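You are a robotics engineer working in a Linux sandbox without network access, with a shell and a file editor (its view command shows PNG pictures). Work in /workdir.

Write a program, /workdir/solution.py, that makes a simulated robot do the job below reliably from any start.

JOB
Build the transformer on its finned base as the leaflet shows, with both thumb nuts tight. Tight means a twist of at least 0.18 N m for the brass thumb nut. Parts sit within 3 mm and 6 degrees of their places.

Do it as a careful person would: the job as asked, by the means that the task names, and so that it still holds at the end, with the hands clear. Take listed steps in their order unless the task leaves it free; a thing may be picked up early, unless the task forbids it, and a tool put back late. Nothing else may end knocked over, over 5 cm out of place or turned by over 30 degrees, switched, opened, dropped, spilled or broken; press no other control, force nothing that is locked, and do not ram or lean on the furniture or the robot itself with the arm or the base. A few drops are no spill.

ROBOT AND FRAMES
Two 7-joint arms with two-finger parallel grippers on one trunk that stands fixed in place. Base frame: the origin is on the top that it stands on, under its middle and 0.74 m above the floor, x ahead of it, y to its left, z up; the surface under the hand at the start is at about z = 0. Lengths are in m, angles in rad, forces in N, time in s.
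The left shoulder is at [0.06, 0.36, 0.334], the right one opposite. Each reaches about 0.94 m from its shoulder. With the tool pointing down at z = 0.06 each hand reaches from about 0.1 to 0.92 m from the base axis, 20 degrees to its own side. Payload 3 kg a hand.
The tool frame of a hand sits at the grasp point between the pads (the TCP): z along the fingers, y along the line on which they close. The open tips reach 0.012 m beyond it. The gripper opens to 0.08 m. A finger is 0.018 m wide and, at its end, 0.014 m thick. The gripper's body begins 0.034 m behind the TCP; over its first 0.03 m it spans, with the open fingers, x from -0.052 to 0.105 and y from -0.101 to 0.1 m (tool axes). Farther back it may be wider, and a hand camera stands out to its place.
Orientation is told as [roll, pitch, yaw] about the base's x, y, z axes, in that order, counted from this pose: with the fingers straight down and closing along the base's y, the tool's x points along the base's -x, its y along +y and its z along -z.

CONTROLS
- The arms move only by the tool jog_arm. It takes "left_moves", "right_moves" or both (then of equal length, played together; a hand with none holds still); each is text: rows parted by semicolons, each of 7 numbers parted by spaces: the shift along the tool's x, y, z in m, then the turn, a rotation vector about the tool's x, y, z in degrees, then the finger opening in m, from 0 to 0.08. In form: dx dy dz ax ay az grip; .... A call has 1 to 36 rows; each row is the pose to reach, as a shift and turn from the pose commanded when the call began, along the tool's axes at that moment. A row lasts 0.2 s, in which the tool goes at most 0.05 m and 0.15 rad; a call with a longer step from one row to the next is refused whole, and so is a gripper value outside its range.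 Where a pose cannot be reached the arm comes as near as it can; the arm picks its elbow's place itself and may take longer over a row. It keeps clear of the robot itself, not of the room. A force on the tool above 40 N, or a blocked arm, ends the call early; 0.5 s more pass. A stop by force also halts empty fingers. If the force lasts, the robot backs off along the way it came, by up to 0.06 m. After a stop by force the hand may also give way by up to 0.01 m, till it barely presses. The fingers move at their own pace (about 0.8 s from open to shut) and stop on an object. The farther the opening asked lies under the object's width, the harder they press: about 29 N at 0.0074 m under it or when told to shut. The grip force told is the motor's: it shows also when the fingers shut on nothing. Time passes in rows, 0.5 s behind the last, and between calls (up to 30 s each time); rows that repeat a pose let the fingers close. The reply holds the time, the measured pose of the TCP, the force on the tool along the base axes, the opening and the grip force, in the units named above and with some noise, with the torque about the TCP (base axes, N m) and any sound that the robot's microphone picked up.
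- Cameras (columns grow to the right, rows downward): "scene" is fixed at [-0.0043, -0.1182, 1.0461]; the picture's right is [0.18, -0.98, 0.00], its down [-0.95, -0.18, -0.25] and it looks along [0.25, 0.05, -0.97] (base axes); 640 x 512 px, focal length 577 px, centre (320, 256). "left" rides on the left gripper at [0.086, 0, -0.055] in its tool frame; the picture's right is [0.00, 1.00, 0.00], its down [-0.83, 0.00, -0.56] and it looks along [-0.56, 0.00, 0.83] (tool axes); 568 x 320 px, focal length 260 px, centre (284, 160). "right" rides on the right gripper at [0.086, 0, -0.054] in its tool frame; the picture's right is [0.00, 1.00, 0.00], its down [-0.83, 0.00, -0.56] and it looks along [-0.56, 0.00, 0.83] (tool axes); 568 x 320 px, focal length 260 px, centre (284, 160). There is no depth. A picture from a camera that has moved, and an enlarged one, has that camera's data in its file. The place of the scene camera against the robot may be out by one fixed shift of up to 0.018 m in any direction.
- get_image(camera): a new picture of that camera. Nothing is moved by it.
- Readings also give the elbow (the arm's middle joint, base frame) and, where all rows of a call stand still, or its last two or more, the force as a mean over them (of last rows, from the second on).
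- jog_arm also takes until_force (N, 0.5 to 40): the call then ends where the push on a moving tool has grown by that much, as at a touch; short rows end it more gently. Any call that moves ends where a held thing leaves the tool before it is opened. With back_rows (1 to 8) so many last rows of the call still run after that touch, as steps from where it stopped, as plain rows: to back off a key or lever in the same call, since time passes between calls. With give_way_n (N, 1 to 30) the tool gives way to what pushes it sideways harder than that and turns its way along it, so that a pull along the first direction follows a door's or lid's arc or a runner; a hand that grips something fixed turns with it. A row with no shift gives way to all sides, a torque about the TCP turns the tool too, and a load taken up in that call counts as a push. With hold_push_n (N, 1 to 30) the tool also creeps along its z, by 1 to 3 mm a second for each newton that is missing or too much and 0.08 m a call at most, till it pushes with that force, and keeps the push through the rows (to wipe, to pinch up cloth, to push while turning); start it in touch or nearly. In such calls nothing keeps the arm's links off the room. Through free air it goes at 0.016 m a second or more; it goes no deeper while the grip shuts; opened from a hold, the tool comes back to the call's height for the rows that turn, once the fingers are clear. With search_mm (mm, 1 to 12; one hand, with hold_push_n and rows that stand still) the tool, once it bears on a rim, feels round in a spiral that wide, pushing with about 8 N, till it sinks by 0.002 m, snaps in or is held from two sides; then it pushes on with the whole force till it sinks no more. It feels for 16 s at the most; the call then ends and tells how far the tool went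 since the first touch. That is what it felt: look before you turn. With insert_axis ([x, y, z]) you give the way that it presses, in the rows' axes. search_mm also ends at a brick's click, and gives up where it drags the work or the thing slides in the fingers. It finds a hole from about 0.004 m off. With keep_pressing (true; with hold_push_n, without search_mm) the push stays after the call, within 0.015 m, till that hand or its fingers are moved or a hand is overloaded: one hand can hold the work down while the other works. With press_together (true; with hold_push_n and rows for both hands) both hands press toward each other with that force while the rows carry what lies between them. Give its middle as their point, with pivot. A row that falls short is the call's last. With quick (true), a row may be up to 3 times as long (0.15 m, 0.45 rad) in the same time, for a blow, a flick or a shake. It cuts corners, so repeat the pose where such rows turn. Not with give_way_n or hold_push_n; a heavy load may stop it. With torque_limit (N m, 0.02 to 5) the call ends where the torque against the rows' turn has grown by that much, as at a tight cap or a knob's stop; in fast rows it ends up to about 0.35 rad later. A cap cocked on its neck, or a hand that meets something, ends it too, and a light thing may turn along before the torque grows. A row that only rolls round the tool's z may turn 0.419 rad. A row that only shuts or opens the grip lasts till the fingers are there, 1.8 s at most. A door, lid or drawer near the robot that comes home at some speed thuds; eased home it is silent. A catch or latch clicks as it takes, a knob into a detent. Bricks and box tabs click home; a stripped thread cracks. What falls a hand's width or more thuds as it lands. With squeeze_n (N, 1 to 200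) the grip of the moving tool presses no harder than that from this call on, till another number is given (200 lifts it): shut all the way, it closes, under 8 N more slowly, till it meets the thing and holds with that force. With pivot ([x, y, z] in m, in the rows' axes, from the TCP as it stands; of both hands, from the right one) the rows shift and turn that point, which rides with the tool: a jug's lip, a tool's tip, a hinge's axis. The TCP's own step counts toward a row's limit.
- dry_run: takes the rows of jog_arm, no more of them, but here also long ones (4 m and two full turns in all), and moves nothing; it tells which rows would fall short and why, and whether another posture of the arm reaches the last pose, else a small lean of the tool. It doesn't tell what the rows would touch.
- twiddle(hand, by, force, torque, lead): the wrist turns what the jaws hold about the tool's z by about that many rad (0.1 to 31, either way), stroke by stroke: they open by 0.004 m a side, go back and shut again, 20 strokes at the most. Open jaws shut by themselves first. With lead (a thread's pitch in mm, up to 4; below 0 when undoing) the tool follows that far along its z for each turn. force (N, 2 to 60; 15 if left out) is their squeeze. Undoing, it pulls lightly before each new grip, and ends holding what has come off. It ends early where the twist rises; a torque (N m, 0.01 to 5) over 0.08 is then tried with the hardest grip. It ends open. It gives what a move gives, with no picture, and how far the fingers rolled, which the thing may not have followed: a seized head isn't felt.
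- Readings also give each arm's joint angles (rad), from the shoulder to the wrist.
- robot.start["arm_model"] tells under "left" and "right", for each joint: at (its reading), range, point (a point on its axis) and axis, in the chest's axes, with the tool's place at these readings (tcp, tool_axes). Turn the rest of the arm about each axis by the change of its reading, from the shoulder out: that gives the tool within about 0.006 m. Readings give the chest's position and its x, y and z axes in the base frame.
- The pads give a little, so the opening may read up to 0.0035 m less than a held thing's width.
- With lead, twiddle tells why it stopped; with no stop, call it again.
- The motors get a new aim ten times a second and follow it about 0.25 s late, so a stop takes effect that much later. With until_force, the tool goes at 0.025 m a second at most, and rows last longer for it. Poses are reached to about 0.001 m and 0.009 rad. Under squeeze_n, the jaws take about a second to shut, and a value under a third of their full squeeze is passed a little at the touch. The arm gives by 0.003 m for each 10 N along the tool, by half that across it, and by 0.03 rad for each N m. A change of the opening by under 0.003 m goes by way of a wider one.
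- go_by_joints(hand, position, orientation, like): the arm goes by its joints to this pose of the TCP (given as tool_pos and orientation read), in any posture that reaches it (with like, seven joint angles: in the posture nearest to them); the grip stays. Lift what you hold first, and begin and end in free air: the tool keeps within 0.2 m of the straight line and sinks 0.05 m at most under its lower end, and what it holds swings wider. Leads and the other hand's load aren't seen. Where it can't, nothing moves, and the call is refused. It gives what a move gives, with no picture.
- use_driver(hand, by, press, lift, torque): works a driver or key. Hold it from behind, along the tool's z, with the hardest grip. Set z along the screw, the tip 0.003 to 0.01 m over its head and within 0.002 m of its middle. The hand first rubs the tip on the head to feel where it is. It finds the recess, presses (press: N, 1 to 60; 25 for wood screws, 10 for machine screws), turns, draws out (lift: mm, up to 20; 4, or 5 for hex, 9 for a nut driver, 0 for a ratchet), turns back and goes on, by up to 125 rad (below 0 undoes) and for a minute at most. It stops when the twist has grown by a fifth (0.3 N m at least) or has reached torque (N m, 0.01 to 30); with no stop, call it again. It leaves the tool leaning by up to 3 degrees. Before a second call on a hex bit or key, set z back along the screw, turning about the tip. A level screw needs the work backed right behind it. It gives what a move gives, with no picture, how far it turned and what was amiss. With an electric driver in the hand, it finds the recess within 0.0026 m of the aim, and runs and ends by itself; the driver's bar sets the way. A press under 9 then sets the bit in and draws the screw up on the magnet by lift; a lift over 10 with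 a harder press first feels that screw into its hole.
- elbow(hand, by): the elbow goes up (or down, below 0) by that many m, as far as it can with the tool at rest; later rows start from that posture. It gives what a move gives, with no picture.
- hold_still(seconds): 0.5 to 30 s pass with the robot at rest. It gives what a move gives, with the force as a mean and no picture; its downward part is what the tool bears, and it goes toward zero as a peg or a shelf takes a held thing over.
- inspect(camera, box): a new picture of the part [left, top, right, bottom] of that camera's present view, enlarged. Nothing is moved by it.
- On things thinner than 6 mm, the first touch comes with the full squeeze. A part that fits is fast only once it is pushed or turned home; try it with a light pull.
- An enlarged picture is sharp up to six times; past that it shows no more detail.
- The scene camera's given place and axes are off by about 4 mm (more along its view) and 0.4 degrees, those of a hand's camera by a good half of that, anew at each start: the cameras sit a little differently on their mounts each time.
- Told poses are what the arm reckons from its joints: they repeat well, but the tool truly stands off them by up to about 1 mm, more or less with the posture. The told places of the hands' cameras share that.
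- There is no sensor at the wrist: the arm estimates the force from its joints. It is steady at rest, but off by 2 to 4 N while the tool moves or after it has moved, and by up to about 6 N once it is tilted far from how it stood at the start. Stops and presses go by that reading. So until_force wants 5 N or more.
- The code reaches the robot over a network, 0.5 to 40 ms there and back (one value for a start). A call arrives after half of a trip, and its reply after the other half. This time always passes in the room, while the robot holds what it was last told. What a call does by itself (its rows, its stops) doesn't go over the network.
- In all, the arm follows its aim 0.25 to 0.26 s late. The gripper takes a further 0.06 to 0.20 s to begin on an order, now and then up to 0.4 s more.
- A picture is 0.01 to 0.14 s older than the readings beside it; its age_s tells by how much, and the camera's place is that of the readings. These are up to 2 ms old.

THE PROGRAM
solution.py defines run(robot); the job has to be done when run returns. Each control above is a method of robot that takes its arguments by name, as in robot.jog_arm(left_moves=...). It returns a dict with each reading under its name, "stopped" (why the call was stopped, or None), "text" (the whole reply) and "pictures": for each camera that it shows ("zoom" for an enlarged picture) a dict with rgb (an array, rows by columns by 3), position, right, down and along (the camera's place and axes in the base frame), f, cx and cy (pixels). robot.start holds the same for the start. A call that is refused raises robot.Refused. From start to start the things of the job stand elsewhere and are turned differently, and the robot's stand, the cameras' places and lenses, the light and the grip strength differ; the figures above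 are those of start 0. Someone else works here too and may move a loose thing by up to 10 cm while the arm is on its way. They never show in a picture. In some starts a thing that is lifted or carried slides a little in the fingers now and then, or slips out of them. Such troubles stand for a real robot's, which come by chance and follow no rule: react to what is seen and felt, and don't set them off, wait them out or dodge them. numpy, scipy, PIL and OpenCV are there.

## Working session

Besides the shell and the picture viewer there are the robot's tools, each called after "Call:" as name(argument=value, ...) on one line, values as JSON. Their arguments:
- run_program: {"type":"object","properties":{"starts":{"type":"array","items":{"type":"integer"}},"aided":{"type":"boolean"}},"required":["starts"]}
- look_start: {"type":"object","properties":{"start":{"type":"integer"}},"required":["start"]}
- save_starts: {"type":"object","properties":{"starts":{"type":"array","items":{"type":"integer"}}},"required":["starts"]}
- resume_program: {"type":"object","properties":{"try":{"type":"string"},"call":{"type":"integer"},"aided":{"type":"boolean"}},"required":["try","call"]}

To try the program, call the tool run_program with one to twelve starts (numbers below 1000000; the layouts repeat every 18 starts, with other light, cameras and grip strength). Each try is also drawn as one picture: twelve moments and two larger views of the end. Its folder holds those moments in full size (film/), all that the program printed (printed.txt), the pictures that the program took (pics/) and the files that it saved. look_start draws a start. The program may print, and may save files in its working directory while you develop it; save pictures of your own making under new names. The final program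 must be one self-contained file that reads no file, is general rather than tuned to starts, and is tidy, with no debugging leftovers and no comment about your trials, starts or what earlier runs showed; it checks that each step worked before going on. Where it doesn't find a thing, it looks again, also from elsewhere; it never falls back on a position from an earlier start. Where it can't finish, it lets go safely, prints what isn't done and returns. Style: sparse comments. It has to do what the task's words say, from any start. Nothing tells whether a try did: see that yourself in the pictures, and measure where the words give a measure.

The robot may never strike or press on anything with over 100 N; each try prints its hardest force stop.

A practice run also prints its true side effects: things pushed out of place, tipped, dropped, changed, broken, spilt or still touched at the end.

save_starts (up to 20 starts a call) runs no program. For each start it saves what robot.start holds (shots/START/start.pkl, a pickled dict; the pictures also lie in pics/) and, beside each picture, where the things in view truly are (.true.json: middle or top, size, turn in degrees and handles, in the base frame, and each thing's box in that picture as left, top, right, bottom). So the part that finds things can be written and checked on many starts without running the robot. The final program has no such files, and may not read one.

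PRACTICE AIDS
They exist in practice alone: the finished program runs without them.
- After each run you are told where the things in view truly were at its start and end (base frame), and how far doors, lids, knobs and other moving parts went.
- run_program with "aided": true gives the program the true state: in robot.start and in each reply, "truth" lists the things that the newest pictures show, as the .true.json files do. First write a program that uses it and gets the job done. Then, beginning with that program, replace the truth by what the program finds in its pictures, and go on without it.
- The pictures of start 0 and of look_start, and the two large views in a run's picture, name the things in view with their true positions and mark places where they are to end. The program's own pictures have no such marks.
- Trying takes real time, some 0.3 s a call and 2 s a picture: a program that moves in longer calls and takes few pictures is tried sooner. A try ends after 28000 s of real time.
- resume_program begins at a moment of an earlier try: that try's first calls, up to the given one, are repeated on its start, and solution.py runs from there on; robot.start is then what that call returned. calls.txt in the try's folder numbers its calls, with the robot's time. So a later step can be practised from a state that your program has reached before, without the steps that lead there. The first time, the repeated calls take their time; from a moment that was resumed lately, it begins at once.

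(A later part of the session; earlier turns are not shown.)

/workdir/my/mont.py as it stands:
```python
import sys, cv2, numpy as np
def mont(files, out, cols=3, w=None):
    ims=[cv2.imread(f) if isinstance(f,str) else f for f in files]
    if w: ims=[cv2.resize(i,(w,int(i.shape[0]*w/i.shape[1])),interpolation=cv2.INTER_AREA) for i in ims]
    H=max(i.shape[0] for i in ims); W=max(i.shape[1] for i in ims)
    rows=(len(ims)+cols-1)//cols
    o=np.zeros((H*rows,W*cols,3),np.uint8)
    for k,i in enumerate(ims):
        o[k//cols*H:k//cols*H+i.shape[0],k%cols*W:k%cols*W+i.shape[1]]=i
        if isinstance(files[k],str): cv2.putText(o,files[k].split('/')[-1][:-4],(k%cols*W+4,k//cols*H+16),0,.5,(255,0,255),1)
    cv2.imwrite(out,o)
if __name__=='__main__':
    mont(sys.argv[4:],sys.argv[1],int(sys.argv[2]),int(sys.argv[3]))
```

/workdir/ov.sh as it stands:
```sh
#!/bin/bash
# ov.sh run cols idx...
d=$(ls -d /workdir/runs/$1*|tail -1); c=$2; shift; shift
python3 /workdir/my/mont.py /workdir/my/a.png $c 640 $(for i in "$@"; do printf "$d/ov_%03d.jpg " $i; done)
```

```bash
cd /workdir && ./ov.sh 048_start169 2 149 151 159 169 130 183
```

```text
(no output)
```

View /workdir/my/a.png

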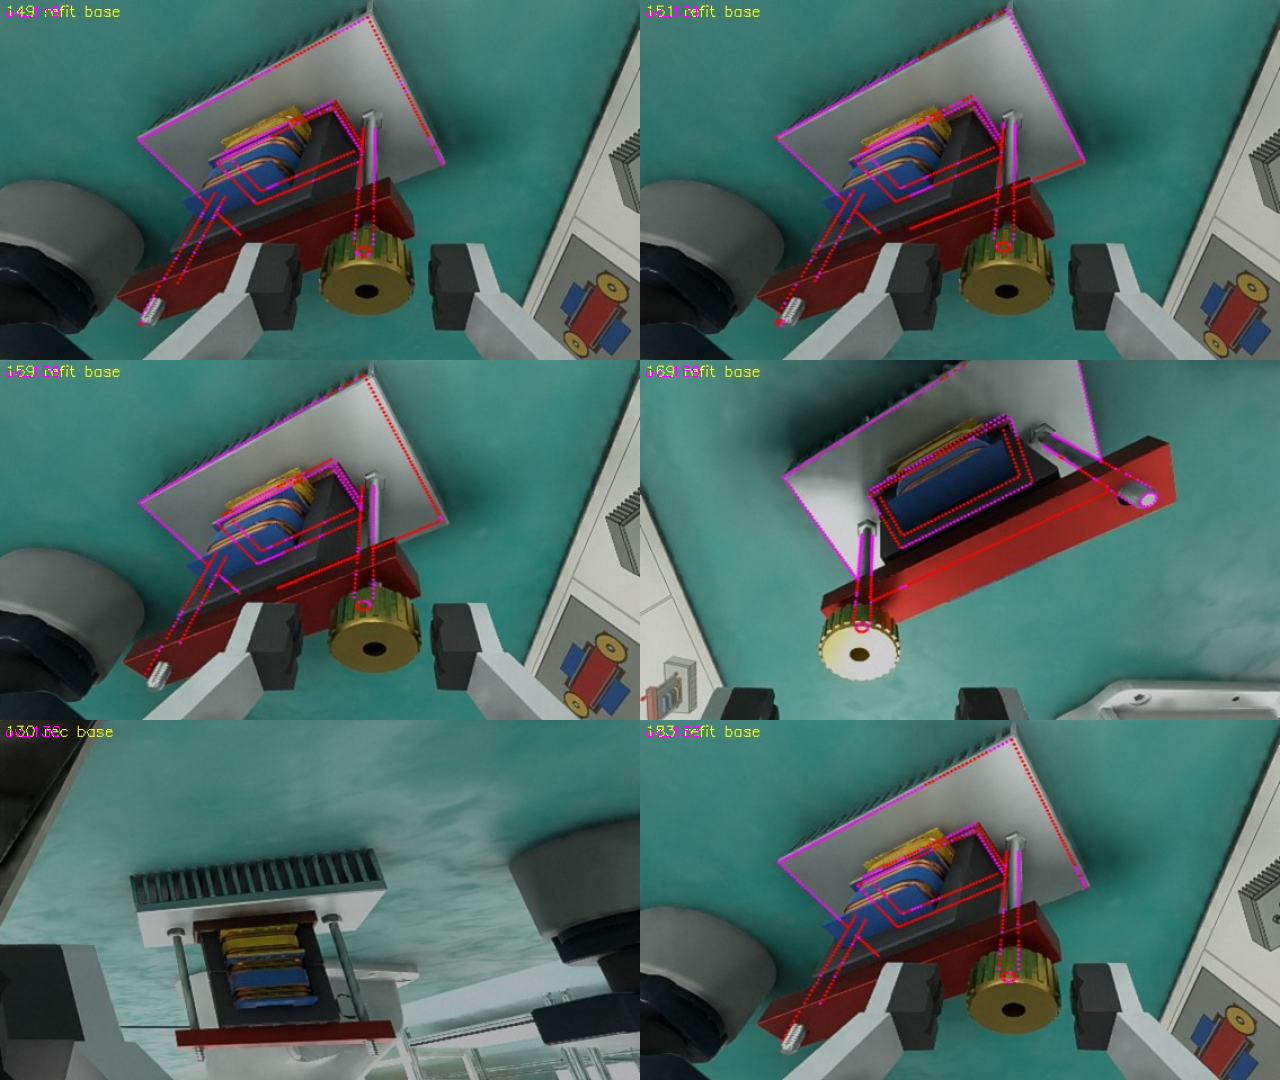

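```bash
cd /workdir; ls; wc -l src/*; cat mk.sh; cat src/g_job.py
```

```text
data
mk.sh
my
ov.sh
pics
runs
shots
solution.py
src
src_old1
src_old2
src_old3
src_old4
src_old5
src_old6
start0
  235 src/a_kin.py
  274 src/b_vis.py
  270 src/c_mot.py
  165 src/d_find.py
  203 src/e_cell.py
  317 src/f_plan.py
  438 src/g_job.py
 1902 total
#!/bin/bash
cd /workdir; cat src/[a-z]_*.py "$@" > solution.py; python3 -m py_compile solution.py && python3 -c "import solution"; rm -rf go.txt dev.txt fits.pkl __pycache__


# ---------------------------------------------------------------- the job

TIGHT = 0.18
LOOSE_GAP, OVERRUN, HOME = 0.0006, 0.0004, 0.0025
# The pads slide on the knurl before the base turns on the table: lightly squeezed, they only bring the nut home.
FULL_SQUEEZE, LIGHT_SQUEEZE, TIGHTENING_SQUEEZE = 200, 13, 29
DESCENT = THREAD / (2 * PI)


def between_pads(shape, in_hand, G):
    """Where a part comes to lie when the pads close on it: squared up and in the middle."""
    x, _, z = apply(in_hand, shape.middle)
    T = inv(G)
    return shift(*([x, 0, z] - apply(T, shape.middle))) @ T


def dragged(part):
    """The ways in which the base may have been turned along with a part on it."""
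    pivot = shift(*part.T[:2, 3])
    return [pivot @ spin(z=-a) @ inv(pivot) for a in np.arange(0, .3, .04)]


def plateau(readings, count=8):
    return np.convolve(readings, np.ones(count) / count, 'valid').max() if len(readings) >= count else 0.0


class Builder:
    def __init__(self, robot):
        self.cell = Cell(robot)
        self.planner = Planner(self.cell)

    # ---- taking and laying down

    def reach_for(self, grasp):
        """Brings the open hand round the thing, unless that turns out to lie otherwise than planned."""
        cell, arm, thing, G = self.cell, grasp.arm, grasp.thing, grasp.G
        self.planner.tried.append((arm, thing.T @ G))
        arm.go(grasp.path())
        arm.grip = grasp.opening
        cell.observe(arm)
        if thing not in cell.things or not cell.identify(arm, thing):
            return False
        if hand_gap(thing.T @ G, grasp.opening, cell.obstacles(thing)) < 0:
            return False
        arm.move(back(thing.T @ G, .035))
        cell.refit(arm, thing)
        arm.move(back(thing.T @ G, .018), .01)
        arm.feel_to(thing.T @ G)
        return True

    def pick(self, grasp):
        arm = grasp.arm
        self.grab(arm, grasp.thing, grasp.G)
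        self.cell.things.remove(grasp.thing)
        arm.expect_free(arm.jog(shift(z=.006) @ back(arm.T, grasp.run_up - .006), .02))
        self.planner.tried.clear()
        self.check_load(arm)
        if grasp.place:
            self.lay_down(grasp.place)

    def drag(self, grasp):
        arm, thing = grasp.arm, grasp.thing
        if not arm.jog(shift(z=-.009) @ arm.T, .001, until_force=5)['stopped']:
            raise Trouble(f'the {thing.shape.name} is not under the fingers')
        before = shift(z=-.002) @ arm.T
        arm.jog(before, .001)
        arm.jog(shift(*grasp.slide) @ before, .005, until_force=18)
        thing.T = shift(*(arm.T - before)[:2, 3]) @ thing.T
        arm.jog(shift(z=.012) @ arm.T, .004)
        arm.grip = .06
        arm.jog(back(arm.T, .05), .02)
        self.cell.identify(arm, thing)

    def grab(self, arm, thing, G):
        in_hand = inv(arm.T) @ thing.T
        arm.set_grip(0, squeeze_n=FULL_SQUEEZE)
        if not -.005 < arm.width - span(thing.shape, G) < .002:
            raise Trouble(f'the {thing.shape.name} is not in the grip')
        arm.load, arm.in_hand = thing, between_pads(thing.shape, in_hand, G)

    def check_load(self, arm, view=None):
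        """Measures how the held part sits between the pads."""
        shape = arm.load.shape
        if view is None:
            view = self.cell.look(arm, apply(arm.T @ arm.in_hand, shape.corners + SIGNS * .006))
        best = (None, 0)
        for slide, swing in ((0, 0), (-.003, 0), (.004, 0), (0, .15), (0, -.15), (.008, 0), (.004, .3), (.004, -.3)):
            guess = view.holder @ shift(z=slide) @ spin(y=swing) @ arm.in_hand
            stiffness = play(.002, (.05, .05, .001)) if shape.round else play(.002, (.008, .09, .008), arm.in_hand)
            T, share, _ = fit([view], shape, guess, stiffness, [(B, half + .001) for B, half in self.cell.screens()])
            if share > best[1]:
                best = (T, share)
            if best[1] > .8:
                break
        if best[1] < .5 or arm.width < .004:
            raise Trouble(f'the {shape.name} is not seen in the grip')
        arm.in_hand = inv(view.holder) @ best[0]

    def let_go(self, arm):
        arm.load = None
        arm.set_grip(arm.width + .014)

    def lay_down(self, place):
        cell, arm, thing = self.cell, place.arm, place.arm.load
        arm.go(place.path())
        try:
            self.check_load(arm)
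        except Trouble:
            if arm.width < .004:
                raise
        T = shift(z=.012) @ place.thing.T @ inv(arm.in_hand)
        arm.move(shift(z=max(0, .008 - headroom(T, arm.width))) @ T)
        depth = min(apply(arm.T @ arm.in_hand, thing.shape.points)[:, 2].min() + .002, headroom(arm.T, arm.width + .014) - .002)
        arm.jog(shift(z=-depth) @ arm.T, .002, until_force=6)
        thing.T = place.rest
        self.let_go(arm)
        cell.things.append(thing)
        arm.jog(shift(z=.01) @ back(arm.T, place.run_up), .02)
        cell.identify(arm, thing)

    # ---- seating

    def sight(self, arm, seat):
        """How far the held part's corners are from their seat, by one picture that shows both."""
        cell, corners = self.cell, arm.load.shape.corners
        view = cell.look(arm, np.vstack([apply(cell.base.T, BASE.corners * [1, 1, 0] + PLATE_TOP * UP),
                                         apply(arm.T @ arm.in_hand, corners)]))
        cell.refit(arm, cell.base, view)
        self.check_load(arm, view)
        return apply(view.holder @ arm.in_hand, corners) - apply(cell.base.T @ seat, corners)

    def line_up(self, arm, seat, height):
        for attempt in range(4):
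            arm.move(shift(z=height + .0025 * (3 - attempt)) @ self.cell.base.T @ seat @ inv(arm.in_hand), .015)
            if np.abs(self.sight(arm, seat)[:, :2]).max() < .0009:
                break

    def insert(self, arm, step):
        """Pushes the held part into its seat, and tells where on the base it then is."""
        cell = self.cell
        seat = self.planner.best_seat(arm, step, arm.in_hand)[0]
        if seat is None:
            raise Trouble('the seat is out of reach with this grip')
        arm.go(self.planner.seat_path(step, seat, arm.in_hand))
        cell.observe(arm)
        if not cell.known(BASE):
            raise Trouble('the base has been moved')
        cell.refit(arm, cell.base, reach=.006)
        self.check_load(arm)
        for attempt in range(3):
            self.line_up(arm, seat, step.entry + .003)
            arm.jog(shift(z=step.entry - .006) @ cell.base.T @ seat @ inv(arm.in_hand), .002, until_force=6)
            arm.press(np.clip(arm.squeeze / 3, 7, 12), 4 + int(step.entry / .003), give_way_n=2)
            left = self.sight(arm, seat)[:, 2]
            _p('LEFT', left * 1e3)
            if step.shape is NUT and step.entry - .005 < left.min() and left.max() < step.entry - .0007:
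                return shift(z=left.mean()) @ seat
            if step.shape is not NUT and left.max() < min(.002 + .002 * attempt, step.entry - .003):
                return seat
            arm.jog(shift(z=step.entry + .008 - left.min()) @ arm.T, .004)
        raise Trouble('it does not go in')

    def set_in(self, arm, step):
        part = Thing(step.shape, self.insert(arm, step))
        self.cell.built[step], arm.load = part, None
        if step.shape is NUT:
            self.stroke(arm, part, min(arm.roll_room()[1], 4))
            arm.move(self.centre_on(arm, step, .001), .01, .002)
        else:
            self.let_go(arm)
            arm.move(shift(z=.05) @ arm.T, .02, .008)

    def locate(self, arm, part, stiffness, rises=(0,)):
        """Where a part truly sits on the base, or None if it is not seen near its seat."""
        cell = self.cell
        view = cell.look(arm, cell.base.corners)
        cell.refit(arm, cell.base, view, changes=dragged(part))
        fits = [fit([view], part.shape, cell.base.T @ shift(z=rise) @ part.T, stiffness, cell.screens(part)) for rise in rises]
        T, share, _ = max(fits, key=lambda f: f[1])
        return inv(cell.base.T) @ T if share > .55 else None

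    def find_on_base(self, arm, step):
        """Looks for a part in or over its seat from other sides; one that is not there counts as lost."""
        cell, part = self.cell, self.cell.built[step]
        for yaw in (0, -1.2, 1.2):
            if cell.face_base(arm, yaw, .35):
                T = self.locate(arm, part, play(.004, .2), np.linspace(0, step.entry, 4) + step.seat[2, 3] - part.T[2, 3])
                _p('FOUND', None if T is None else _show(inv(step.seat) @ T))
                if T is not None:
                    return T
        del cell.built[step]
        raise Trouble('it is not in its place')

    def retake(self, arm, step, T):
        """Lifts a part that sits badly off the base again."""
        cell = self.cell
        thing = Thing(step.shape, cell.base.T @ T)
        grasps = [S @ step.grasp for S in step.shape.symmetries if (T @ S)[2, :3] @ step.seat[2, :3] > .8]
        G = next((G for G in grasps if arm.posture([shift(z=step.high) @ thing.T @ G, thing.T @ G]) is not None), None)
        if G is None:
            raise Trouble('it sits badly and is out of reach')
        arm.go([shift(z=step.high) @ thing.T @ G, thing.T @ G])
        arm.grip = span(step.shape, G) + .016
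        arm.move(back(thing.T @ G, .025))
        arm.feel_to(thing.T @ G)
        self.grab(arm, thing, G)
        del cell.built[step]
        arm.expect_free(arm.jog(shift(z=step.high) @ arm.T, .005, give_way_n=2))

    def verify(self, step):
        arm, part = self.nearest_arm(), self.cell.built[step]
        T = self.locate(arm, part, play(.003, .05))
        self.withdraw(arm)
        _p('VERIFY', None if T is None else _show(inv(part.T) @ T))
        if T is None or not same_pose(step.shape, T, part.T, .0035, .06):
            T = self.find_on_base(arm, step)
        if not same_pose(step.shape, T, part.T, .0035, .06):
            self.retake(arm, step, T)
            raise Trouble('it did not sit in its place')

    def nearest_arm(self):
        return min(self.cell.arms, key=lambda arm: np.linalg.norm(arm.T[:3, 3] - self.cell.base.middle) + (not arm.calibrated))

    def withdraw(self, arm):
        if arm.T[2, 3] < STUD_TOP + .055:
            arm.move(shift(z=STUD_TOP + .06 - arm.T[2, 3]) @ arm.T, .02, .01)

    # ---- the nuts

    def gauge(self, arm, step):
        """Measures how high a nut stands on its stud."""
        nut = self.cell.built[step]
        T = self.locate(arm, nut, play((.0003, .0003, .0015), (.01, .01, .001)), (0, -.0015))
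        if T is None:
            raise Trouble('the nut is not seen on its stud')
        height = T[2, 3] - step.seat[2, 3]
        _p('NUT', _show(inv(step.seat) @ T))
        nut.T = shift(z=height) @ step.seat
        return height

    def centre_on(self, arm, step, above=0.0):
        point = apply(self.cell.base.T @ self.cell.built[step].T, step.grasp[:3, 3]) + above * UP
        return pose(turn(righting(-arm.T[:3, 2])) @ arm.T[:3, :3], point)

    def hand_at(self, step):
        """An arm with its open hand round a nut that is on its stud."""
        cell, arm, in_hand = self.cell, self.nearest_arm(), inv(step.grasp)
        if np.linalg.norm((self.centre_on(arm, step) - arm.T)[:3, 3]) < .006:
            return arm
        options = {arm: self.planner.best_seat(arm, step, in_hand) for arm in cell.arms if arm.calibrated}
        arm = max(options, key=lambda arm: options[arm][1] * (1 + arm.busy))
        if options[arm][0] is None:
            raise Trouble('the nut is out of reach')
        path = self.planner.seat_path(step, options[arm][0], in_hand)
        arm.go(path)
        if self.locate(arm, cell.built[step], play(.001, .02), (0, -.002)) is None:
            T = self.find_on_base(arm, step)
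            if not same_pose(NUT, shift(z=(step.seat - T)[2, 3]) @ T, step.seat, .003, .15):
                self.retake(arm, step, T)
                raise Trouble('the nut was not on its stud')
            cell.built[step].T = shift(z=(T - step.seat)[2, 3]) @ step.seat
            arm.go(path)
        arm.grip = NUT.size[0] + .02
        self.gauge(arm, step)
        arm.move(self.centre_on(arm, step, .02))
        arm.feel_to(self.centre_on(arm, step))
        return arm

    def stroke(self, arm, nut, angle):
        arm.roll(angle, angle * DESCENT)
        nut.T = shift(z=-angle * DESCENT) @ nut.T
        self.let_go(arm)

    def run_down(self, arm, step, gap):
        """Spins a nut down its stud till it stands so high above the bar; below zero, till the pads slide on it."""
        starts, turned, goal = [], 0.0, np.inf
        for _ in range(80):
            arm.roll(arm.roll_room()[0])
            height = self.gauge(arm, step)
            if goal - turned > 2 * PI:
                starts.append(height + turned * DESCENT)
                goal = (np.median(starts[-3:]) - gap) / DESCENT
            if goal - turned < .3:
                return
            arm.move(self.centre_on(arm, step))
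            angle = min(arm.roll_room()[1], goal - turned)
            if angle < .25 or starts[-1] - starts[0] > .004:
                break
            arm.set_grip(0, squeeze_n=LIGHT_SQUEEZE)
            self.stroke(arm, self.cell.built[step], angle)
            turned += angle
            if goal - turned < .3:
                return
        raise Trouble('the nut does not go down')

    def wring(self, arm, step):
        """Turns a nut that is home till the pads slide on it, and tells the twist that it took."""
        cell = self.cell
        behind, ahead = arm.roll_room()
        arm.roll(max(behind, min(0, ahead - 3.2)) + .3)
        idle = np.mean([arm.roll(-.02) for _ in range(15)])
        if abs(self.gauge(arm, step)) > HOME:
            return 0.0
        arm.move(self.centre_on(arm, step))
        arm.set_grip(0, squeeze_n=TIGHTENING_SQUEEZE)
        heading, readings, changes = cell.heading, [], dragged(cell.built[step])
        for _ in range(min(8, int(arm.roll_room()[1] / .27))):
            readings += [arm.roll(.03, .00001) - idle for _ in range(9)]
            cell.refit(arm, cell.base, changes=changes)
            _p('TWIST', np.array(readings[-9:]), plateau(readings), np.degrees(np.arccos(min(1, heading @ cell.heading))))
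            if plateau(readings[:-9]) >= TIGHT or heading @ cell.heading < np.cos(.1):
                break
        for _ in range(min(8, int(arm.roll_room()[1] / .15))):
            if heading @ cell.heading < np.cos(.05) or plateau(readings) > 1.7 * TIGHT:
                break
            arm.roll(.15)
            cell.refit(arm, cell.base, changes=changes)
        self.let_go(arm)
        return plateau(readings)

    def run_on(self, step):
        """Leaves a little play under the first nut, which would otherwise lever the bar up."""
        arm = self.hand_at(step)
        self.run_down(arm, step, LOOSE_GAP)
        self.withdraw(arm)

    def tighten(self, step):
        arm = self.hand_at(step)
        for _ in range(3):
            self.run_down(arm, step, -OVERRUN)
            twist = self.wring(arm, step)
            _p('WRUNG', twist)
            if twist >= TIGHT:
                return self.withdraw(arm)
        raise Trouble(f'the twist came to only {twist:.2f} N m')

    def confirm(self, step):
        """Makes sure that a nut is still down on the bar now that the other one presses on it too."""
        arm = self.hand_at(step)
        if abs(self.gauge(arm, step)) > HOME:
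            return self.tighten(step)
        self.withdraw(arm)

    # ---- the order of things

    def advance(self, step):
        """Does what is next to bring a part to its seat."""
        cell = self.cell
        arm = next((arm for arm in cell.arms if arm.load), None)
        if arm is not None and same_pose(step.shape, inv(step.grasp), arm.in_hand, .01, .3):
            return self.set_in(arm, step)
        if arm is not None:
            return self.lay_down(self.planner.spare_place(arm))
        cell.survey((step.shape,))
        if not cell.known(step.shape):
            raise Trouble('it was not found')
        grasp = self.planner.plan(step)
        if grasp is None:
            cell.survey((step.shape,), spare=1)
            raise Trouble('no way to take hold of it')
        if not grasp.arm.calibrated:
            cell.calibrate(grasp.arm)
        elif self.reach_for(grasp):
            (self.pick if grasp.slide is None else self.drag)(grasp)

    def recover(self, step, lay_aside):
        """Takes the hands up, and notes what has left them."""
        cell = self.cell
        for arm in cell.arms:
            if arm.load and arm.width < .004:
                arm.load = None
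                if cell.known(BASE) and np.linalg.norm((arm.T - cell.base.T @ step.seat)[:2, 3]) < .03:
                    cell.built[step] = Thing(step.shape, step.seat)
            if arm.busy:
                if not arm.load:
                    arm.set_grip(max(arm.width + .012, .04))
                way = UP if arm.load or arm.T[2, 2] < -.97 else unit(.2 * UP - arm.T[:3, 2])
                if arm.T[2, 3] < .16:
                    arm.jog(shift(*way * (.17 - arm.T[2, 3])) @ arm.T, .02)
                cell.observe(arm)
            if arm.load and lay_aside:
                self.lay_down(self.planner.spare_place(arm))

    def carry_out(self, step, finish):
        cell, troubles, unsettled = self.cell, 0, False
        for _ in range(40):
            try:
                if unsettled:
                    unsettled = False
                    self.recover(step, troubles % 3 == 0)
                if troubles >= 9:
                    break
                cell.survey((BASE,))
                if not cell.known(BASE):
                    raise Trouble('the base was not found')
                if step in cell.built:
                    return finish(step)
                self.advance(step)
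            except (Trouble, cell.robot.Refused) as trouble:
                print(f'{step.name}: {trouble}')
                troubles, unsettled = troubles + 1, troubles < 11
        raise Trouble('it took too many tries')

    def start(self):
        arms = self.cell.arms
        arms[0].act('jog_arm', **{arm.side + '_moves': arm.rows(shift(z=.1) @ arm.T, .03) for arm in arms})
        self.cell.survey()

    def tasks(self):
        *stack, first, second = STEPS
        return ([(f'seat the {step.name}', step, self.verify) for step in stack] + [('put on the first nut', first, self.run_on)]
                + [(f'tighten the {step.name}', step, self.tighten) for step in (second, first)]
                + [('check the clamp', second, self.confirm)])

    def stand_clear(self):
        for arm in self.cell.arms:
            try:
                if arm.load:
                    self.lay_down(self.planner.spare_place(arm))
                arm.park()
            except (Trouble, self.cell.robot.Refused) as trouble:
                print(f'while standing clear: {trouble}')


def run(robot):
    builder = Builder(robot)
    tasks = builder.tasks()
    try:
        builder.start()
        while tasks:
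            builder.carry_out(*tasks[0][1:])
            tasks.pop(0)
        print('The transformer is built and both nuts are tight.')
    except (Trouble, robot.Refused) as trouble:
        print(f'Stopped because {trouble}. Not done: {", ".join(name for name, _, _ in tasks)}.')
    builder.stand_clear()
```

```bash
cd /workdir; cat src/e_cell.py
```

```text
# ---------------------------------------------------------------- what is known of the work place

STOCK = {BASE: 1, YELLOW: 1, BLUE: 1, BAR: 1, CORE: 2, NUT: 2}
# side, the camera's x, y and z, the tool's yaw and pitch
STATIONS = [('left', .25, .2, .48, 0, .25), ('left', .27, .2, .48, 0, .7), ('right', .27, -.2, .48, 0, .7),
            ('right', .27, -.22, .48, 0, .25), ('right', .22, -.05, .42, .6, .9), ('right', .3, -.5, .45, -.5, .75),
            ('right', .45, -.4, .45, .4, .35), ('left', .22, .08, .42, -.6, .9), ('left', .3, .5, .45, .5, .75),
            ('left', .45, .5, .45, -.4, .35), ('left', .35, 0, .45, -1.2, .6)]


class Thing:
    def __init__(self, shape, T):
        self.shape, self.T = shape, T

    @property
    def middle(self):
        return apply(self.T, self.shape.middle)

    @property
    def corners(self):
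        return apply(self.T, self.shape.corners)


def camera_pose(point, distance, yaw, pitch):
    """The tool's pose that has its camera look at a point from a distance."""
    T = tool_pose((0, 0, 0), yaw, pitch)
    return shift(*(point - apply(T, CAMERA_AT + distance * CAMERA_AXES[:, 2]))) @ T


def hand_gap(T, opening, boxes):
    balls = hand_balls(opening)
    return (box_distance(apply(T, balls[:, :3]), boxes) - balls[:, 3]).min()


class Cell:
    def __init__(self, robot):
        self.robot = robot
        self.lens = {side: (*picture['rgb'].shape[1::-1], picture['f']) for side, picture in robot.start['pictures'].items()}
        self.arms = [Arm(self, side) for side in ('left', 'right')]
        self.leaflet, self.wall, self.things, self.built = None, None, [], {}
        self.stock, self.heading = STOCK, EYE[:3, 0]

    def known(self, shape):
        return [thing for thing in self.things if thing.shape is shape]

    def missing(self, shape):
        others = [*self.built.values(), *(arm.load for arm in self.arms if arm.load)]
        return self.stock[shape] - sum(thing.shape is shape for thing in self.things + others)

    @property
    def base(self):
        return self.known(BASE)[0]

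    def standing(self, without=None):
        bases = [base for base in self.known(BASE) if base is not without]
        stack = [Thing(part.shape, base.T @ part.T) for base in bases for part in self.built.values() if part is not without]
        return [thing for thing in self.things if thing is not without] + stack

    def riders(self, shape):
        return [b for part in self.built.values() for b in part.shape.boxes(part.T)] if shape is BASE else []

    def furniture(self):
        if self.leaflet is None:
            return [box(EYE, (.33, -.35, 0), (1, .55, LEAFLET_HEIGHT)), box(EYE, (.6, -2, 0), (2, 2, 2))]
        panel = [box(shift(self.wall), (-x, -2, z), (2, 2, 2)) for x, z in ((.006, -1), (DUCT_DEPTH, DUCT_BOTTOM))]
        return leaflet_boxes(self.leaflet) + panel

    def obstacles(self, without=None):
        return self.furniture() + [b for thing in self.standing(without)
                                   for b in (BASE.boxes(thing.T) if thing.shape is BASE else [thing.shape.hull(thing.T)])]

    def screens(self, without=None):
        return POST + [b for thing in self.standing(without) for b in thing.shape.boxes(thing.T)]

    # ---- looking

    def look(self, arm, points=None):
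        view = arm.view(points)
        view.load = [] if arm.load is None else arm.load.shape.boxes(view.holder @ arm.in_hand)
        boxes = POST_FOOT + view.load + ([] if self.leaflet is None else leaflet_boxes(self.leaflet))
        boxes += [box(shift(*a.kin.shoulder[:2]), (-.15, -.098, 0), (.05, .098, .02)) for a in self.arms]
        balls = [a.kin.balls(a.q, NOTHING if a is arm else a.carried()) for a in self.arms]
        view.hidden = hidden_mask(view, boxes, (np.vstack([c[0] for c, _ in balls]), np.concatenate([r for _, r in balls])))
        view.colours = colour_masks(view)
        return view

    def observe(self, arm, view=None):
        """Forgets things that are no longer where they were, and looks for those that are missing."""
        view = self.look(arm) if view is None else view
        for thing in list(self.things):
            own = thing.shape.boxes(thing.T)[:1 if thing.shape is BASE else None]
            shown = (draw(np.zeros(view.hidden.shape, np.uint8), view, own) > 0) & ~view.hidden
            area = np.prod(np.sort(thing.shape.size)[:2]) * view.pixels_per_m(thing.middle) ** 2
            if view.inside(view.project(thing.middle)) and shown.sum() > .3 * area and view.colours['any'][shown].mean() < .45:
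                self.things.remove(thing)
        for shape in STOCK:
            for spot in spots(view, shape, self.explained(view))[:4] if self.missing(shape) > 0 else []:
                if self.missing(shape) > 0:
                    close = self.look(arm, spot + SIGNS * (.015 + shape.size.max() / 2))
                    close.hidden |= self.explained(close)
                    T = recognise(close, shape, spot, self.screens() + close.load, self.riders(shape))
                    if T is not None and box_distance(apply(T, shape.middle), self.obstacles() + POST) > .003:
                        self.things.append(Thing(shape, T))
                        self.put(self.things[-1], shape.grounded(T))

    def put(self, thing, T):
        """Notes a thing's pose. The base looks the same both ways round, so it keeps the heading that it had."""
        if thing.shape is BASE:
            thing.T = level(BASE, T) @ spin(z=PI * (T[:3, 0] @ self.heading < 0))
            self.heading = thing.T[:3, 0]
        else:
            thing.T = thing.shape.grounded(level(thing.shape, T))

    def explained(self, view, without=None):
        boxes = [(T, half + .002) for thing in self.standing(without) for T, half in thing.shape.boxes(thing.T)]
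        return draw(np.zeros(view.hidden.shape, np.uint8), view, boxes) > 0

    def stations(self):
        """Takes a hand's camera to one viewpoint after another, beginning with the arm that is at work."""
        arms = {arm.side: arm for arm in self.arms}
        first = STATIONS[:4] if self.leaflet is None else sorted(STATIONS[:4], key=lambda s: not arms[s[0]].busy)
        for side, x, y, z, yaw, pitch in first + STATIONS[4:] + STATIONS[:4]:
            if arms[side].gets_to(camera_pose(np.array([x, y, z]), 0, yaw, pitch)):
                yield arms[side]

    def explore(self, stations):
        """Finds the leaflet and the back panel, which the arms have to keep off."""
        ahead, views = [self.look(arm) for arm in self.arms], []
        for arm in stations:
            views.append(self.look(arm))
            self.leaflet = find_leaflet(views)
            if self.leaflet is not None:
                self.wall = find_wall(ahead + views, self.leaflet)
                return self.observe(arm)
        raise Trouble('the leaflet was not found')

    def survey(self, wanted=tuple(STOCK), spare=0):
        """Looks round till all things of some kinds are known, and a spare one if something else may have been taken for one."""
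        self.stock = {shape: count + spare * (shape in wanted) for shape, count in STOCK.items()}
        stations = self.stations()
        if self.leaflet is None:
            self.explore(stations)
        while any(self.missing(shape) > 0 for shape in wanted) and (arm := next(stations, None)):
            self.observe(arm)

    def refit(self, arm, thing, view=None, reach=.004, changes=(EYE,)):
        """Measures a known thing anew, which may have moved in one of some ways; one that has gone is looked for."""
        view = self.look(arm, thing.corners) if view is None else view
        best, most = None, .5
        for change in changes:
            guess = thing.shape.grounded(thing.T @ change)
            T, share, _ = fit([view], thing.shape, guess, lying(guess), self.screens(thing) + view.load, reach, self.riders(thing.shape))
            if share > most:
                best, most = T, share
            if most > .75:
                break
        if best is None:
            self.things.remove(thing)
            self.observe(arm)
            raise Trouble(f'the {thing.shape.name} is not where it was')
        self.put(thing, best)

    def identify(self, arm, thing):
        """Makes sure from close by that a thing lies the way that it was thought to."""
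        view = self.look(arm, thing.middle + SIGNS * (.015 + thing.shape.size.max() / 2))
        view.hidden |= self.explained(view, thing)
        T = recognise(view, thing.shape, thing.middle, self.screens(thing))
        if T is not None and not same_pose(thing.shape, T, thing.T, .01, .15):
            self.put(thing, thing.shape.grounded(T))
            return False
        changes = [EYE] if T is None else [EYE, inv(thing.T) @ nearest_turn(thing.shape, T, thing.T)]
        self.refit(arm, thing, view, .008, changes)
        return True

    def face_base(self, arm, yaw, pitch, aside=0.0):
        """Turns the hand's camera on the base from about some side, if the arm can do that."""
        heading = np.arctan2(*(self.base.middle - arm.kin.shoulder)[1::-1])
        for lean, spare in product((0, .35, -.35), (0, -.3, .3, -.6, .6)):
            T = camera_pose(apply(self.base.T, (0, 0, PLATE_TOP)), .24, heading / 2 + yaw + spare, pitch + lean) @ shift(y=aside)
            if hand_gap(T, OPEN, self.obstacles()) > .025 and arm.gets_to(T):
                return True
        return False

    def calibrate(self, arm):
        """Finds how the hand's camera sits on its mount, from several views of the base."""
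        base = self.base
        sides = ((-1.6, 0, .05), (-.8, .5, -.07), (0, 0, 0), (.8, .5, .07), (1.6, 0, -.05))
        views = [self.look(arm, base.corners + SIGNS * .015) for side in sides if self.face_base(arm, *side)]
        screens, riders, mount = self.screens(base), self.riders(BASE), arm.mount
        seen = (recognise(view, BASE, apply(base.T, (0, 0, PLATE_TOP)), screens, riders) for view in views[::-1])
        T = next((T for T in seen if T is not None), None) if len(views) > 2 else None
        for reach in (.01, .003, .003) if T is not None else ():
            T, share, change = fit(views, BASE, T, block_diag(lying(T), play(.003, .006)), screens, reach, riders)
            mount = mount @ change
            for view in views:
                view.camera = view.holder @ mount
        if T is None or share < .6:
            self.things.remove(base)
            raise Trouble('the base was not made out')
        arm.mount, arm.calibrated = mount, True
        self.put(base, T)
```

```bash
cd /workdir; cat src/f_plan.py
```

```text
# ---------------------------------------------------------------- planning

class Step:
    """A part, its seat on the base, the height at which it first meets its guide, and the grasp that suits the seat."""

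    def __init__(self, name, shape, bottom, entry, height, offset=0.0, pitch=0.0, x=0.0, rest=0):
        self.name, self.shape, self.entry = name, shape, entry
        self.seat = shift(x, 0, bottom) @ shape.rests[rest]
        self.seats = [self.seat @ S for S in shape.symmetries if S[2, 2] > 0]
        self.grasp = inv(self.seat) @ tool_pose((x - offset, 0, bottom + height), 0, pitch)
        self.high = STUD_TOP + .03 - bottom


TABLE_FRICTION = 0.7
SHARES = np.linspace(.1, 1, 10)[:, None]
COIL_SEAT, BAR_SEAT = PLATE_TOP + YOKE, PLATE_TOP + 2 * CORE_HEIGHT
STEPS = [Step('lower core', CORE, PLATE_TOP, .0067, .032, .002, -.21),
         Step('yellow coil', YELLOW, COIL_SEAT, .0226, .0145, .0135),
         Step('blue coil', BLUE, COIL_SEAT + .017, .0056, .023),
         Step('upper core', CORE, PLATE_TOP + CORE_HEIGHT, .0214, .034, rest=1),
         Step('clamp bar', BAR, BAR_SEAT, .018, .0145),
         Step('first nut', NUT, BAR_SEAT + .01, .008, .015, x=STUDS[0]),
         Step('second nut', NUT, BAR_SEAT + .01, .008, .015, x=STUDS[1])]


def span(shape, G):
    return np.abs(G[:3, 1]) @ shape.size if not (shape.round and abs(G[2, 1]) < .5) else shape.size[0]


def back(T, distance):
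    return T @ shift(z=-distance)


def tip_height(T, opening):
    return apply(T, SIGNS * [.009, opening / 2 + .012, .012])[:, 2].min()


def headroom(T, opening):
    """How far the hand is above the table; its body has to keep farther off than the fingertips."""
    balls = hand_balls(opening)
    return min(tip_height(T, opening), (apply(T, balls[:, :3])[:, 2] - balls[:, 3] - .003 * (balls[:, 2] < -.03)).min())


def side_grasps(thing):
    """Poses of the tool, in the thing's frame, that have the pads flat on two opposite faces, each with its awkwardness."""
    shape, R = thing.shape, thing.T[:3, :3]
    if not shape.round:
        lines = list(R.T)
    elif abs(R[2, 2]) > .99:
        lines = [R @ [np.cos(a), np.sin(a), 0] for a in np.arange(6) * PI / 6]
    else:
        lines = [R[:, 2], unit(np.cross(R[:, 2], UP))]
    for y in [s * line for line in lines for s in (1, -1) if abs(line[2]) < .45]:
        z = unit(y[2] * y - UP)
        centre = pose(np.c_[np.cross(y, z), y, z], thing.middle)
        width = span(shape, inv(thing.T) @ centre)
        length, _, top = np.abs(apply(inv(centre) @ thing.T, shape.points)).max(0)
        offsets = [0, -.005, .005] + ([] if length < .018 else [.011 - length, length - .011])
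        for offset in offsets if width < .067 else []:
            for pitch in (0, -.25, -.45, -.6, .3, .55, .75, .9, 1.05):
                T = centre @ shift(offset, 0, .01 - top) @ spin(y=pitch)
                rise = max(0, .0025 - headroom(T, width + .012))
                if tip_height(T, width) + rise < thing.corners[:, 2].max() - .006:
                    yield inv(thing.T) @ shift(z=rise) @ T, abs(offset) * 12 + abs(pitch) * .3 + rise * 25


def turns(step, thing):
    """Rotations that set the thing the way up that the step needs or, from upside down, halfway there."""
    ups = np.unique(np.round([(thing.T @ S)[:3, :3] @ step.seat[2, :3] for S in step.shape.symmetries], 5), axis=0)
    highest = ups[:, 2].max()
    if highest < -.8:
        ups = [s * axis for axis in thing.T[:3, :2].T for s in (1, -1)]
    return [righting(up) for up in ups if up[2] > highest - .3]


def release_pose(thing, G, rotation):
    """How to let go of a thing so that it settles turned by a rotation: the cost, its pose then, and its pose at rest."""
    shape, angle = thing.shape, np.linalg.norm(rotation)
    leans = np.arange(0, 1.3, .05)
    poses = [shape.grounded(pose(turn(unit(rotation) * (angle - lean))) @ shift(*-thing.middle) @ thing.T) for lean in leans]
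    heights = np.array([apply(T, shape.balance)[2] for T in poses])
    toppling = max(.1, leans[np.argmax(np.diff(heights, append=0) < 0)])
    options = []
    for lean, T in zip(leans[leans < min(.82 * toppling, angle) + .01], poses):
        drop = max(0, .002 - headroom(T @ G, span(shape, G) + .014))
        options.append(((.7 * lean + 35 * drop) / toppling + 10 * heights[0], lean, shift(z=drop) @ T))
    cost, _, T = min(options)
    return cost, T, poses[0]


class Grasp:
    """An arm, the tool's pose in a thing's frame, the opening, and how far behind it the approach begins."""

    def __init__(self, arm, thing, G, opening, run_up, merit):
        self.arm, self.thing, self.G, self.opening, self.run_up, self.merit = arm, thing, G, opening, run_up, merit
        self.rest = thing.T     # where the thing settles, if it is let go in this grasp
        self.place = None       # the grasp as it is where the thing is to be laid down first
        self.slide = None       # how the thing is to be drawn over the table instead

    def path(self):
        T = self.thing.T @ self.G
        onward = [] if self.slide is None else [shift(*self.slide / 2) @ T, shift(*self.slide) @ T]
        return [back(T, self.run_up), back(T, self.run_up / 2), T, *onward]


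def stays_clear(thing, shifts, boxes, gap):
    """Whether a thing that is shifted in some ways keeps a gap from all boxes, or at least the gap that it has."""
    points = apply(thing.T, np.vstack([thing.shape.points, thing.shape.edges[::5, :3]]))
    return box_distance(points + shifts[:, None], boxes).min() > min(gap, box_distance(points, boxes).min() - .001)


class Planner:
    def __init__(self, cell):
        self.cell, self.tried, self.least_ease = cell, [], 0.0

    def approach(self, arm, thing, G, opening, boxes):
        """The grasp with its run-up, if the hand can get there and has not failed there already."""
        T = thing.T @ G
        if any(who is arm and alike(T, other, .12) for who, other in self.tried):
            return None
        gap = min(hand_gap(back(T, d), opening, boxes + POST) for d in (0, .015, .03, .05))
        for run_up in (.14, .1, .06) if gap > .003 else ():
            grasp = Grasp(arm, thing, G, opening, run_up, min(gap, .015) * 40 + run_up * 3)
            if hand_gap(back(T, run_up), OPEN, boxes + POST) > .008:
                ease = arm.postures(grasp.path(), boxes)[1].max(initial=0)
                if ease > self.least_ease:
                    grasp.merit += ease
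                    return grasp
        return None

    def try_grasp(self, arm, thing, G, boxes):
        T, width = thing.T @ G, span(thing.shape, G)
        wide, narrow = np.minimum(OPEN, width + np.array([.024, .012]))
        opening = wide if hand_gap(T, wide, boxes + POST) > .005 else narrow
        lift = .006 * UP - np.arange(.01, .07, .01)[:, None] * T[:3, 2]
        if (headroom(T, narrow) < .0015 or hand_gap(T, opening, thing.shape.boxes(thing.T)) < .002
                or not stays_clear(thing, lift, boxes + POST, .002)):
            return None
        grasp = self.approach(arm, thing, G, opening, boxes)
        if grasp:
            grasp.merit += (opening - width) * 10
        return grasp

    def seat_path(self, step, seat, in_hand):
        T = self.cell.base.T @ seat @ inv(in_hand)
        path = [shift(z=step.high) @ T, shift(z=step.high / 2) @ T, T]
        return path + [T @ spin(z=a) for a in np.arange(.5, 2.1, .5)] if step.shape.round else path

    def best_seat(self, arm, step, in_hand):
        """The best of the seat's equal turns for this arm, with its ease."""
        boxes = self.cell.furniture() + POST + [t.shape.hull(t.T) for t in self.cell.things if t.shape is not BASE]
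        best = (None, 0)
        for seat in step.seats:
            path = self.seat_path(step, seat, in_hand)
            gap = min(hand_gap(T, .06, boxes) for T in path)
            ease = arm.postures(path, boxes)[1] if gap > .004 else []
            if len(ease) and ease.max() * min(gap / .02, 1) > best[1]:
                best = (seat, ease.max() * min(gap / .02, 1))
        return best

    def direct_grasps(self, step, thing, boxes, seat_ease):
        for S in step.shape.symmetries:
            G = S @ step.grasp
            if (thing.T @ S)[2, :3] @ step.seat[2, :3] > .65 and abs((thing.T @ G)[2, 1]) < .25:
                for arm, ease in seat_ease.items():
                    grasp = self.try_grasp(arm, thing, G, boxes) if ease else None
                    if grasp:
                        grasp.merit += ease + .25 * arm.busy
                        yield grasp

    def room(self, thing, points):
        feet = [box(shift(*arm.kin.shoulder[:2]), (-.1, -.1, 0), (.1, .1, .3)) for arm in self.cell.arms]
        return box_distance(points, self.cell.obstacles(thing) + POST + feet) - np.linalg.norm(thing.shape.size) / 2

    def free_places(self, thing, *teams):
        """Level poses on open table: first those that are roomy, near, and handy for some arm of each team."""
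        grid = np.array([(x, y, .01) for x in np.arange(.2, .5, .04) for y in np.arange(-.45, .46, .05)])
        room = self.room(thing, grid)
        merit = np.minimum(room, .08) * 6 - np.linalg.norm(grid - thing.middle, axis=1) * .3 - np.linalg.norm(grid - [.34, 0, 0], axis=1) * .5
        for team in teams:
            reach = np.linalg.norm([(grid - arm.kin.shoulder)[:, :2] for arm in team], axis=2)
            merit -= 10 * np.maximum(np.abs(reach - .565) - .195, 0).min(0)
        best = [i for i in np.argsort(-merit) if room[i] > .015][:12]
        return [flat(*grid[i, :2], yaw) for i in best for yaw in np.arange(8) * PI / 4]

    def transfers(self, thing, rotations, boxes, count):
        """The best grasps with which the thing can be laid down turned, each with its poses when let go and at rest."""
        options = []
        for G, awkward in side_grasps(thing):
            cost, release, rest = min((release_pose(thing, G, r) for r in rotations), key=lambda o: o[0])
            if cost < 3.5:
                options.append((awkward + cost, G, release, rest))
        found = []
        for cost, G, release, rest in sorted(options, key=lambda o: o[0]):
            for grasp in filter(None, (self.try_grasp(arm, thing, G, boxes) for arm in self.cell.arms)):
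                grasp.merit += .15 * grasp.arm.busy - 1.5 * cost
                found.append((grasp, release, rest))
            if len(found) >= count:
                break
        return sorted(found, key=lambda f: -f[0].merit)

    def prospect(self, step, thing, boxes, seat_ease):
        """The merit of the best way to go on with a thing that has been laid somewhere, or None."""
        rotations = turns(step, thing)
        if np.linalg.norm(rotations[0]) < .1:
            onward = self.direct_grasps(step, thing, boxes, seat_ease)
        else:
            onward = [grasp for grasp, _, _ in self.transfers(thing, rotations, boxes, 1)]
        return max((grasp.merit for grasp in onward), default=None)

    def best_place(self, step, grasp, release, rest, boxes, seat_ease):
        shape, options = grasp.thing.shape, []
        for T in self.free_places(grasp.thing, [grasp.arm], [arm for arm in seat_ease if seat_ease[arm]]):
            there = self.try_grasp(grasp.arm, Thing(shape, T @ release), grasp.G, boxes)
            merit = there and self.prospect(step, Thing(shape, T @ rest), boxes, seat_ease)
            if merit is not None:
                there.merit, there.rest = there.merit + merit, T @ rest
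                options.append(there)
            if len(options) > 4:
                break
        return max(options, key=lambda g: g.merit, default=None)

    def relay(self, step, thing, seat_ease):
        """A grasp for laying the thing down elsewhere, turned the right way up if that can be done."""
        boxes = self.cell.obstacles(thing)
        for rotations in (turns(step, thing), [np.zeros(3)]):
            for grasp, release, rest in self.transfers(thing, rotations, boxes, 12)[:6]:
                grasp.place = self.best_place(step, grasp, release, rest, boxes, seat_ease)
                if grasp.place:
                    return grasp
        return None

    def touches(self, thing, boxes):
        """Poses in which the shut fingertips rest on the thing's top, the most upright ones that can be had."""
        top, found = thing.corners[:, 2].max(), []
        faces = [(T, half) for T, half in thing.shape.boxes(thing.T) if is_level(T) and apply(T, SIGNS * half)[:, 2].max() > top - .001]
        points = {tuple(p[:2].round(3)) for T, half in faces for p in apply(T, SIGNS * np.clip(half - .006, 0, .047))}
        for pitch in (0, -.25, .3, .55, .8):
            for x, y in sorted(points):
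                for yaw in np.arange(12) * PI / 6:
                    T = tool_pose((x, y, top + .003), yaw, pitch) @ shift(.009 * np.sign(pitch), 0, -.012)
                    if headroom(T, 0) > .006:
                        found += filter(None, (self.approach(arm, thing, inv(thing.T) @ T, 0.0, boxes) for arm in self.cell.arms))
            if len(found) > 8:
                break
        return found

    def slide_merit(self, grasp, slide):
        """A thing that is pressed too near its leading edge tips, and a tall one follows only lengthwise."""
        thing = grasp.thing
        pressed = apply(thing.T @ grasp.G, (0, 0, .012))
        bearing = (pressed + TABLE_FRICTION * pressed[2] * unit(slide)) * [1, 1, 0]
        T, half = thing.shape.hull(thing.T)
        outside = box_distance(bearing + .005 * UP, [(T, half - .005)]).clip(0)
        crosswise = np.abs(unit(slide) @ T[:3, :3])[half < T[2, 3] - .001].sum()
        return grasp.merit - 150 * outside - 3 * crosswise - 3 * np.linalg.norm(slide)

    def can_slide(self, grasp, slide, boxes):
        grasp.slide, T = slide, grasp.thing.T @ grasp.G
        sweep = [shift(*s) @ T for s in SHARES * slide] + [back(shift(*slide) @ T, d) for d in (.02, .04, .06)]
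        return (min(hand_gap(P, 0, boxes + POST) for P in sweep) > .005
                and grasp.arm.postures(grasp.path() + sweep[-1:], boxes)[1].max(initial=0) > self.least_ease)

    def draw_out(self, step, thing, seat_ease):
        """A touch with a slide that brings a hemmed-in thing to where it can be grasped."""
        boxes = self.cell.obstacles(thing)
        edge = unit(min(thing.T[:3, :3].T, key=lambda axis: abs(axis[2])) * [1, 1, 0])
        slides = np.array([d * turn(a * UP) @ edge for a in np.arange(16) * PI / 8 for d in (.04, .08, .13)])
        ends = thing.middle + slides
        gains = np.minimum(self.room(thing, ends), .04) * 3 - np.linalg.norm(ends - [.32, 0, 0], axis=1)
        ranked = np.argsort(np.linalg.norm(slides, axis=1) * .5 - gains)
        clear = [(slides[i], gains[i]) for i in ranked if stays_clear(thing, SHARES * slides[i], boxes + POST, .012)]
        touches, options = self.touches(thing, boxes), []
        for slide, gain in clear[:30]:
            touches.sort(key=lambda grasp: -self.slide_merit(grasp, slide))
            grasp = next((grasp for grasp in touches[:16] if self.can_slide(grasp, slide, boxes)), None)
            if grasp:
                there = Thing(thing.shape, shift(*slide) @ thing.T)
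                onward = [*self.direct_grasps(step, there, boxes, seat_ease)] or [g for g, _, _ in self.transfers(there, [np.zeros(3)], boxes, 1)]
                options += [(g.merit + self.slide_merit(grasp, slide) + 6 * gain, grasp, slide) for g in onward[:1]]
        _, grasp, slide = max(options, key=lambda option: option[0], default=(0, None, None))
        if grasp:
            grasp.slide = slide
        return grasp

    def spare_place(self, arm):
        """Where the held thing can be laid down the way up that it was taken."""
        thing, self.least_ease = arm.load, 0.0
        rest = thing.shape.grounded(shift(*-thing.middle) @ thing.T)
        for drop in (0, .005, .015):
            for T in self.free_places(thing, [arm]):
                place = self.try_grasp(arm, Thing(thing.shape, shift(z=drop) @ T @ rest), inv(arm.in_hand), self.cell.obstacles())
                if place:
                    place.rest = T @ rest
                    return place
        raise Trouble(f'no room to lay the {thing.shape.name} down')

    def plan(self, step):
        """The next grasp for a step, or None. Going by way of another place is better than straining the arm."""
        cell = self.cell
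        seat_ease = {arm: self.best_seat(arm, step, inv(step.grasp))[1] for arm in cell.arms}
        if not any(seat_ease.values()):
            raise Trouble('its seat is out of reach')
        things = sorted(cell.known(step.shape), key=lambda thing: np.linalg.norm(turns(step, thing)[0]) + len(turns(step, thing)) // 4)
        for self.least_ease in (.4, .15, 0.0):
            direct = [grasp for thing in things for grasp in self.direct_grasps(step, thing, cell.obstacles(thing), seat_ease)]
            if direct:
                return max(direct, key=lambda grasp: grasp.merit)
            for way in (self.relay, self.draw_out)[:1 + (self.least_ease < .3)]:
                for thing in things:
                    grasp = way(step, thing, seat_ease)
                    if grasp:
                        return grasp
        self.tried.clear()
        return None
```

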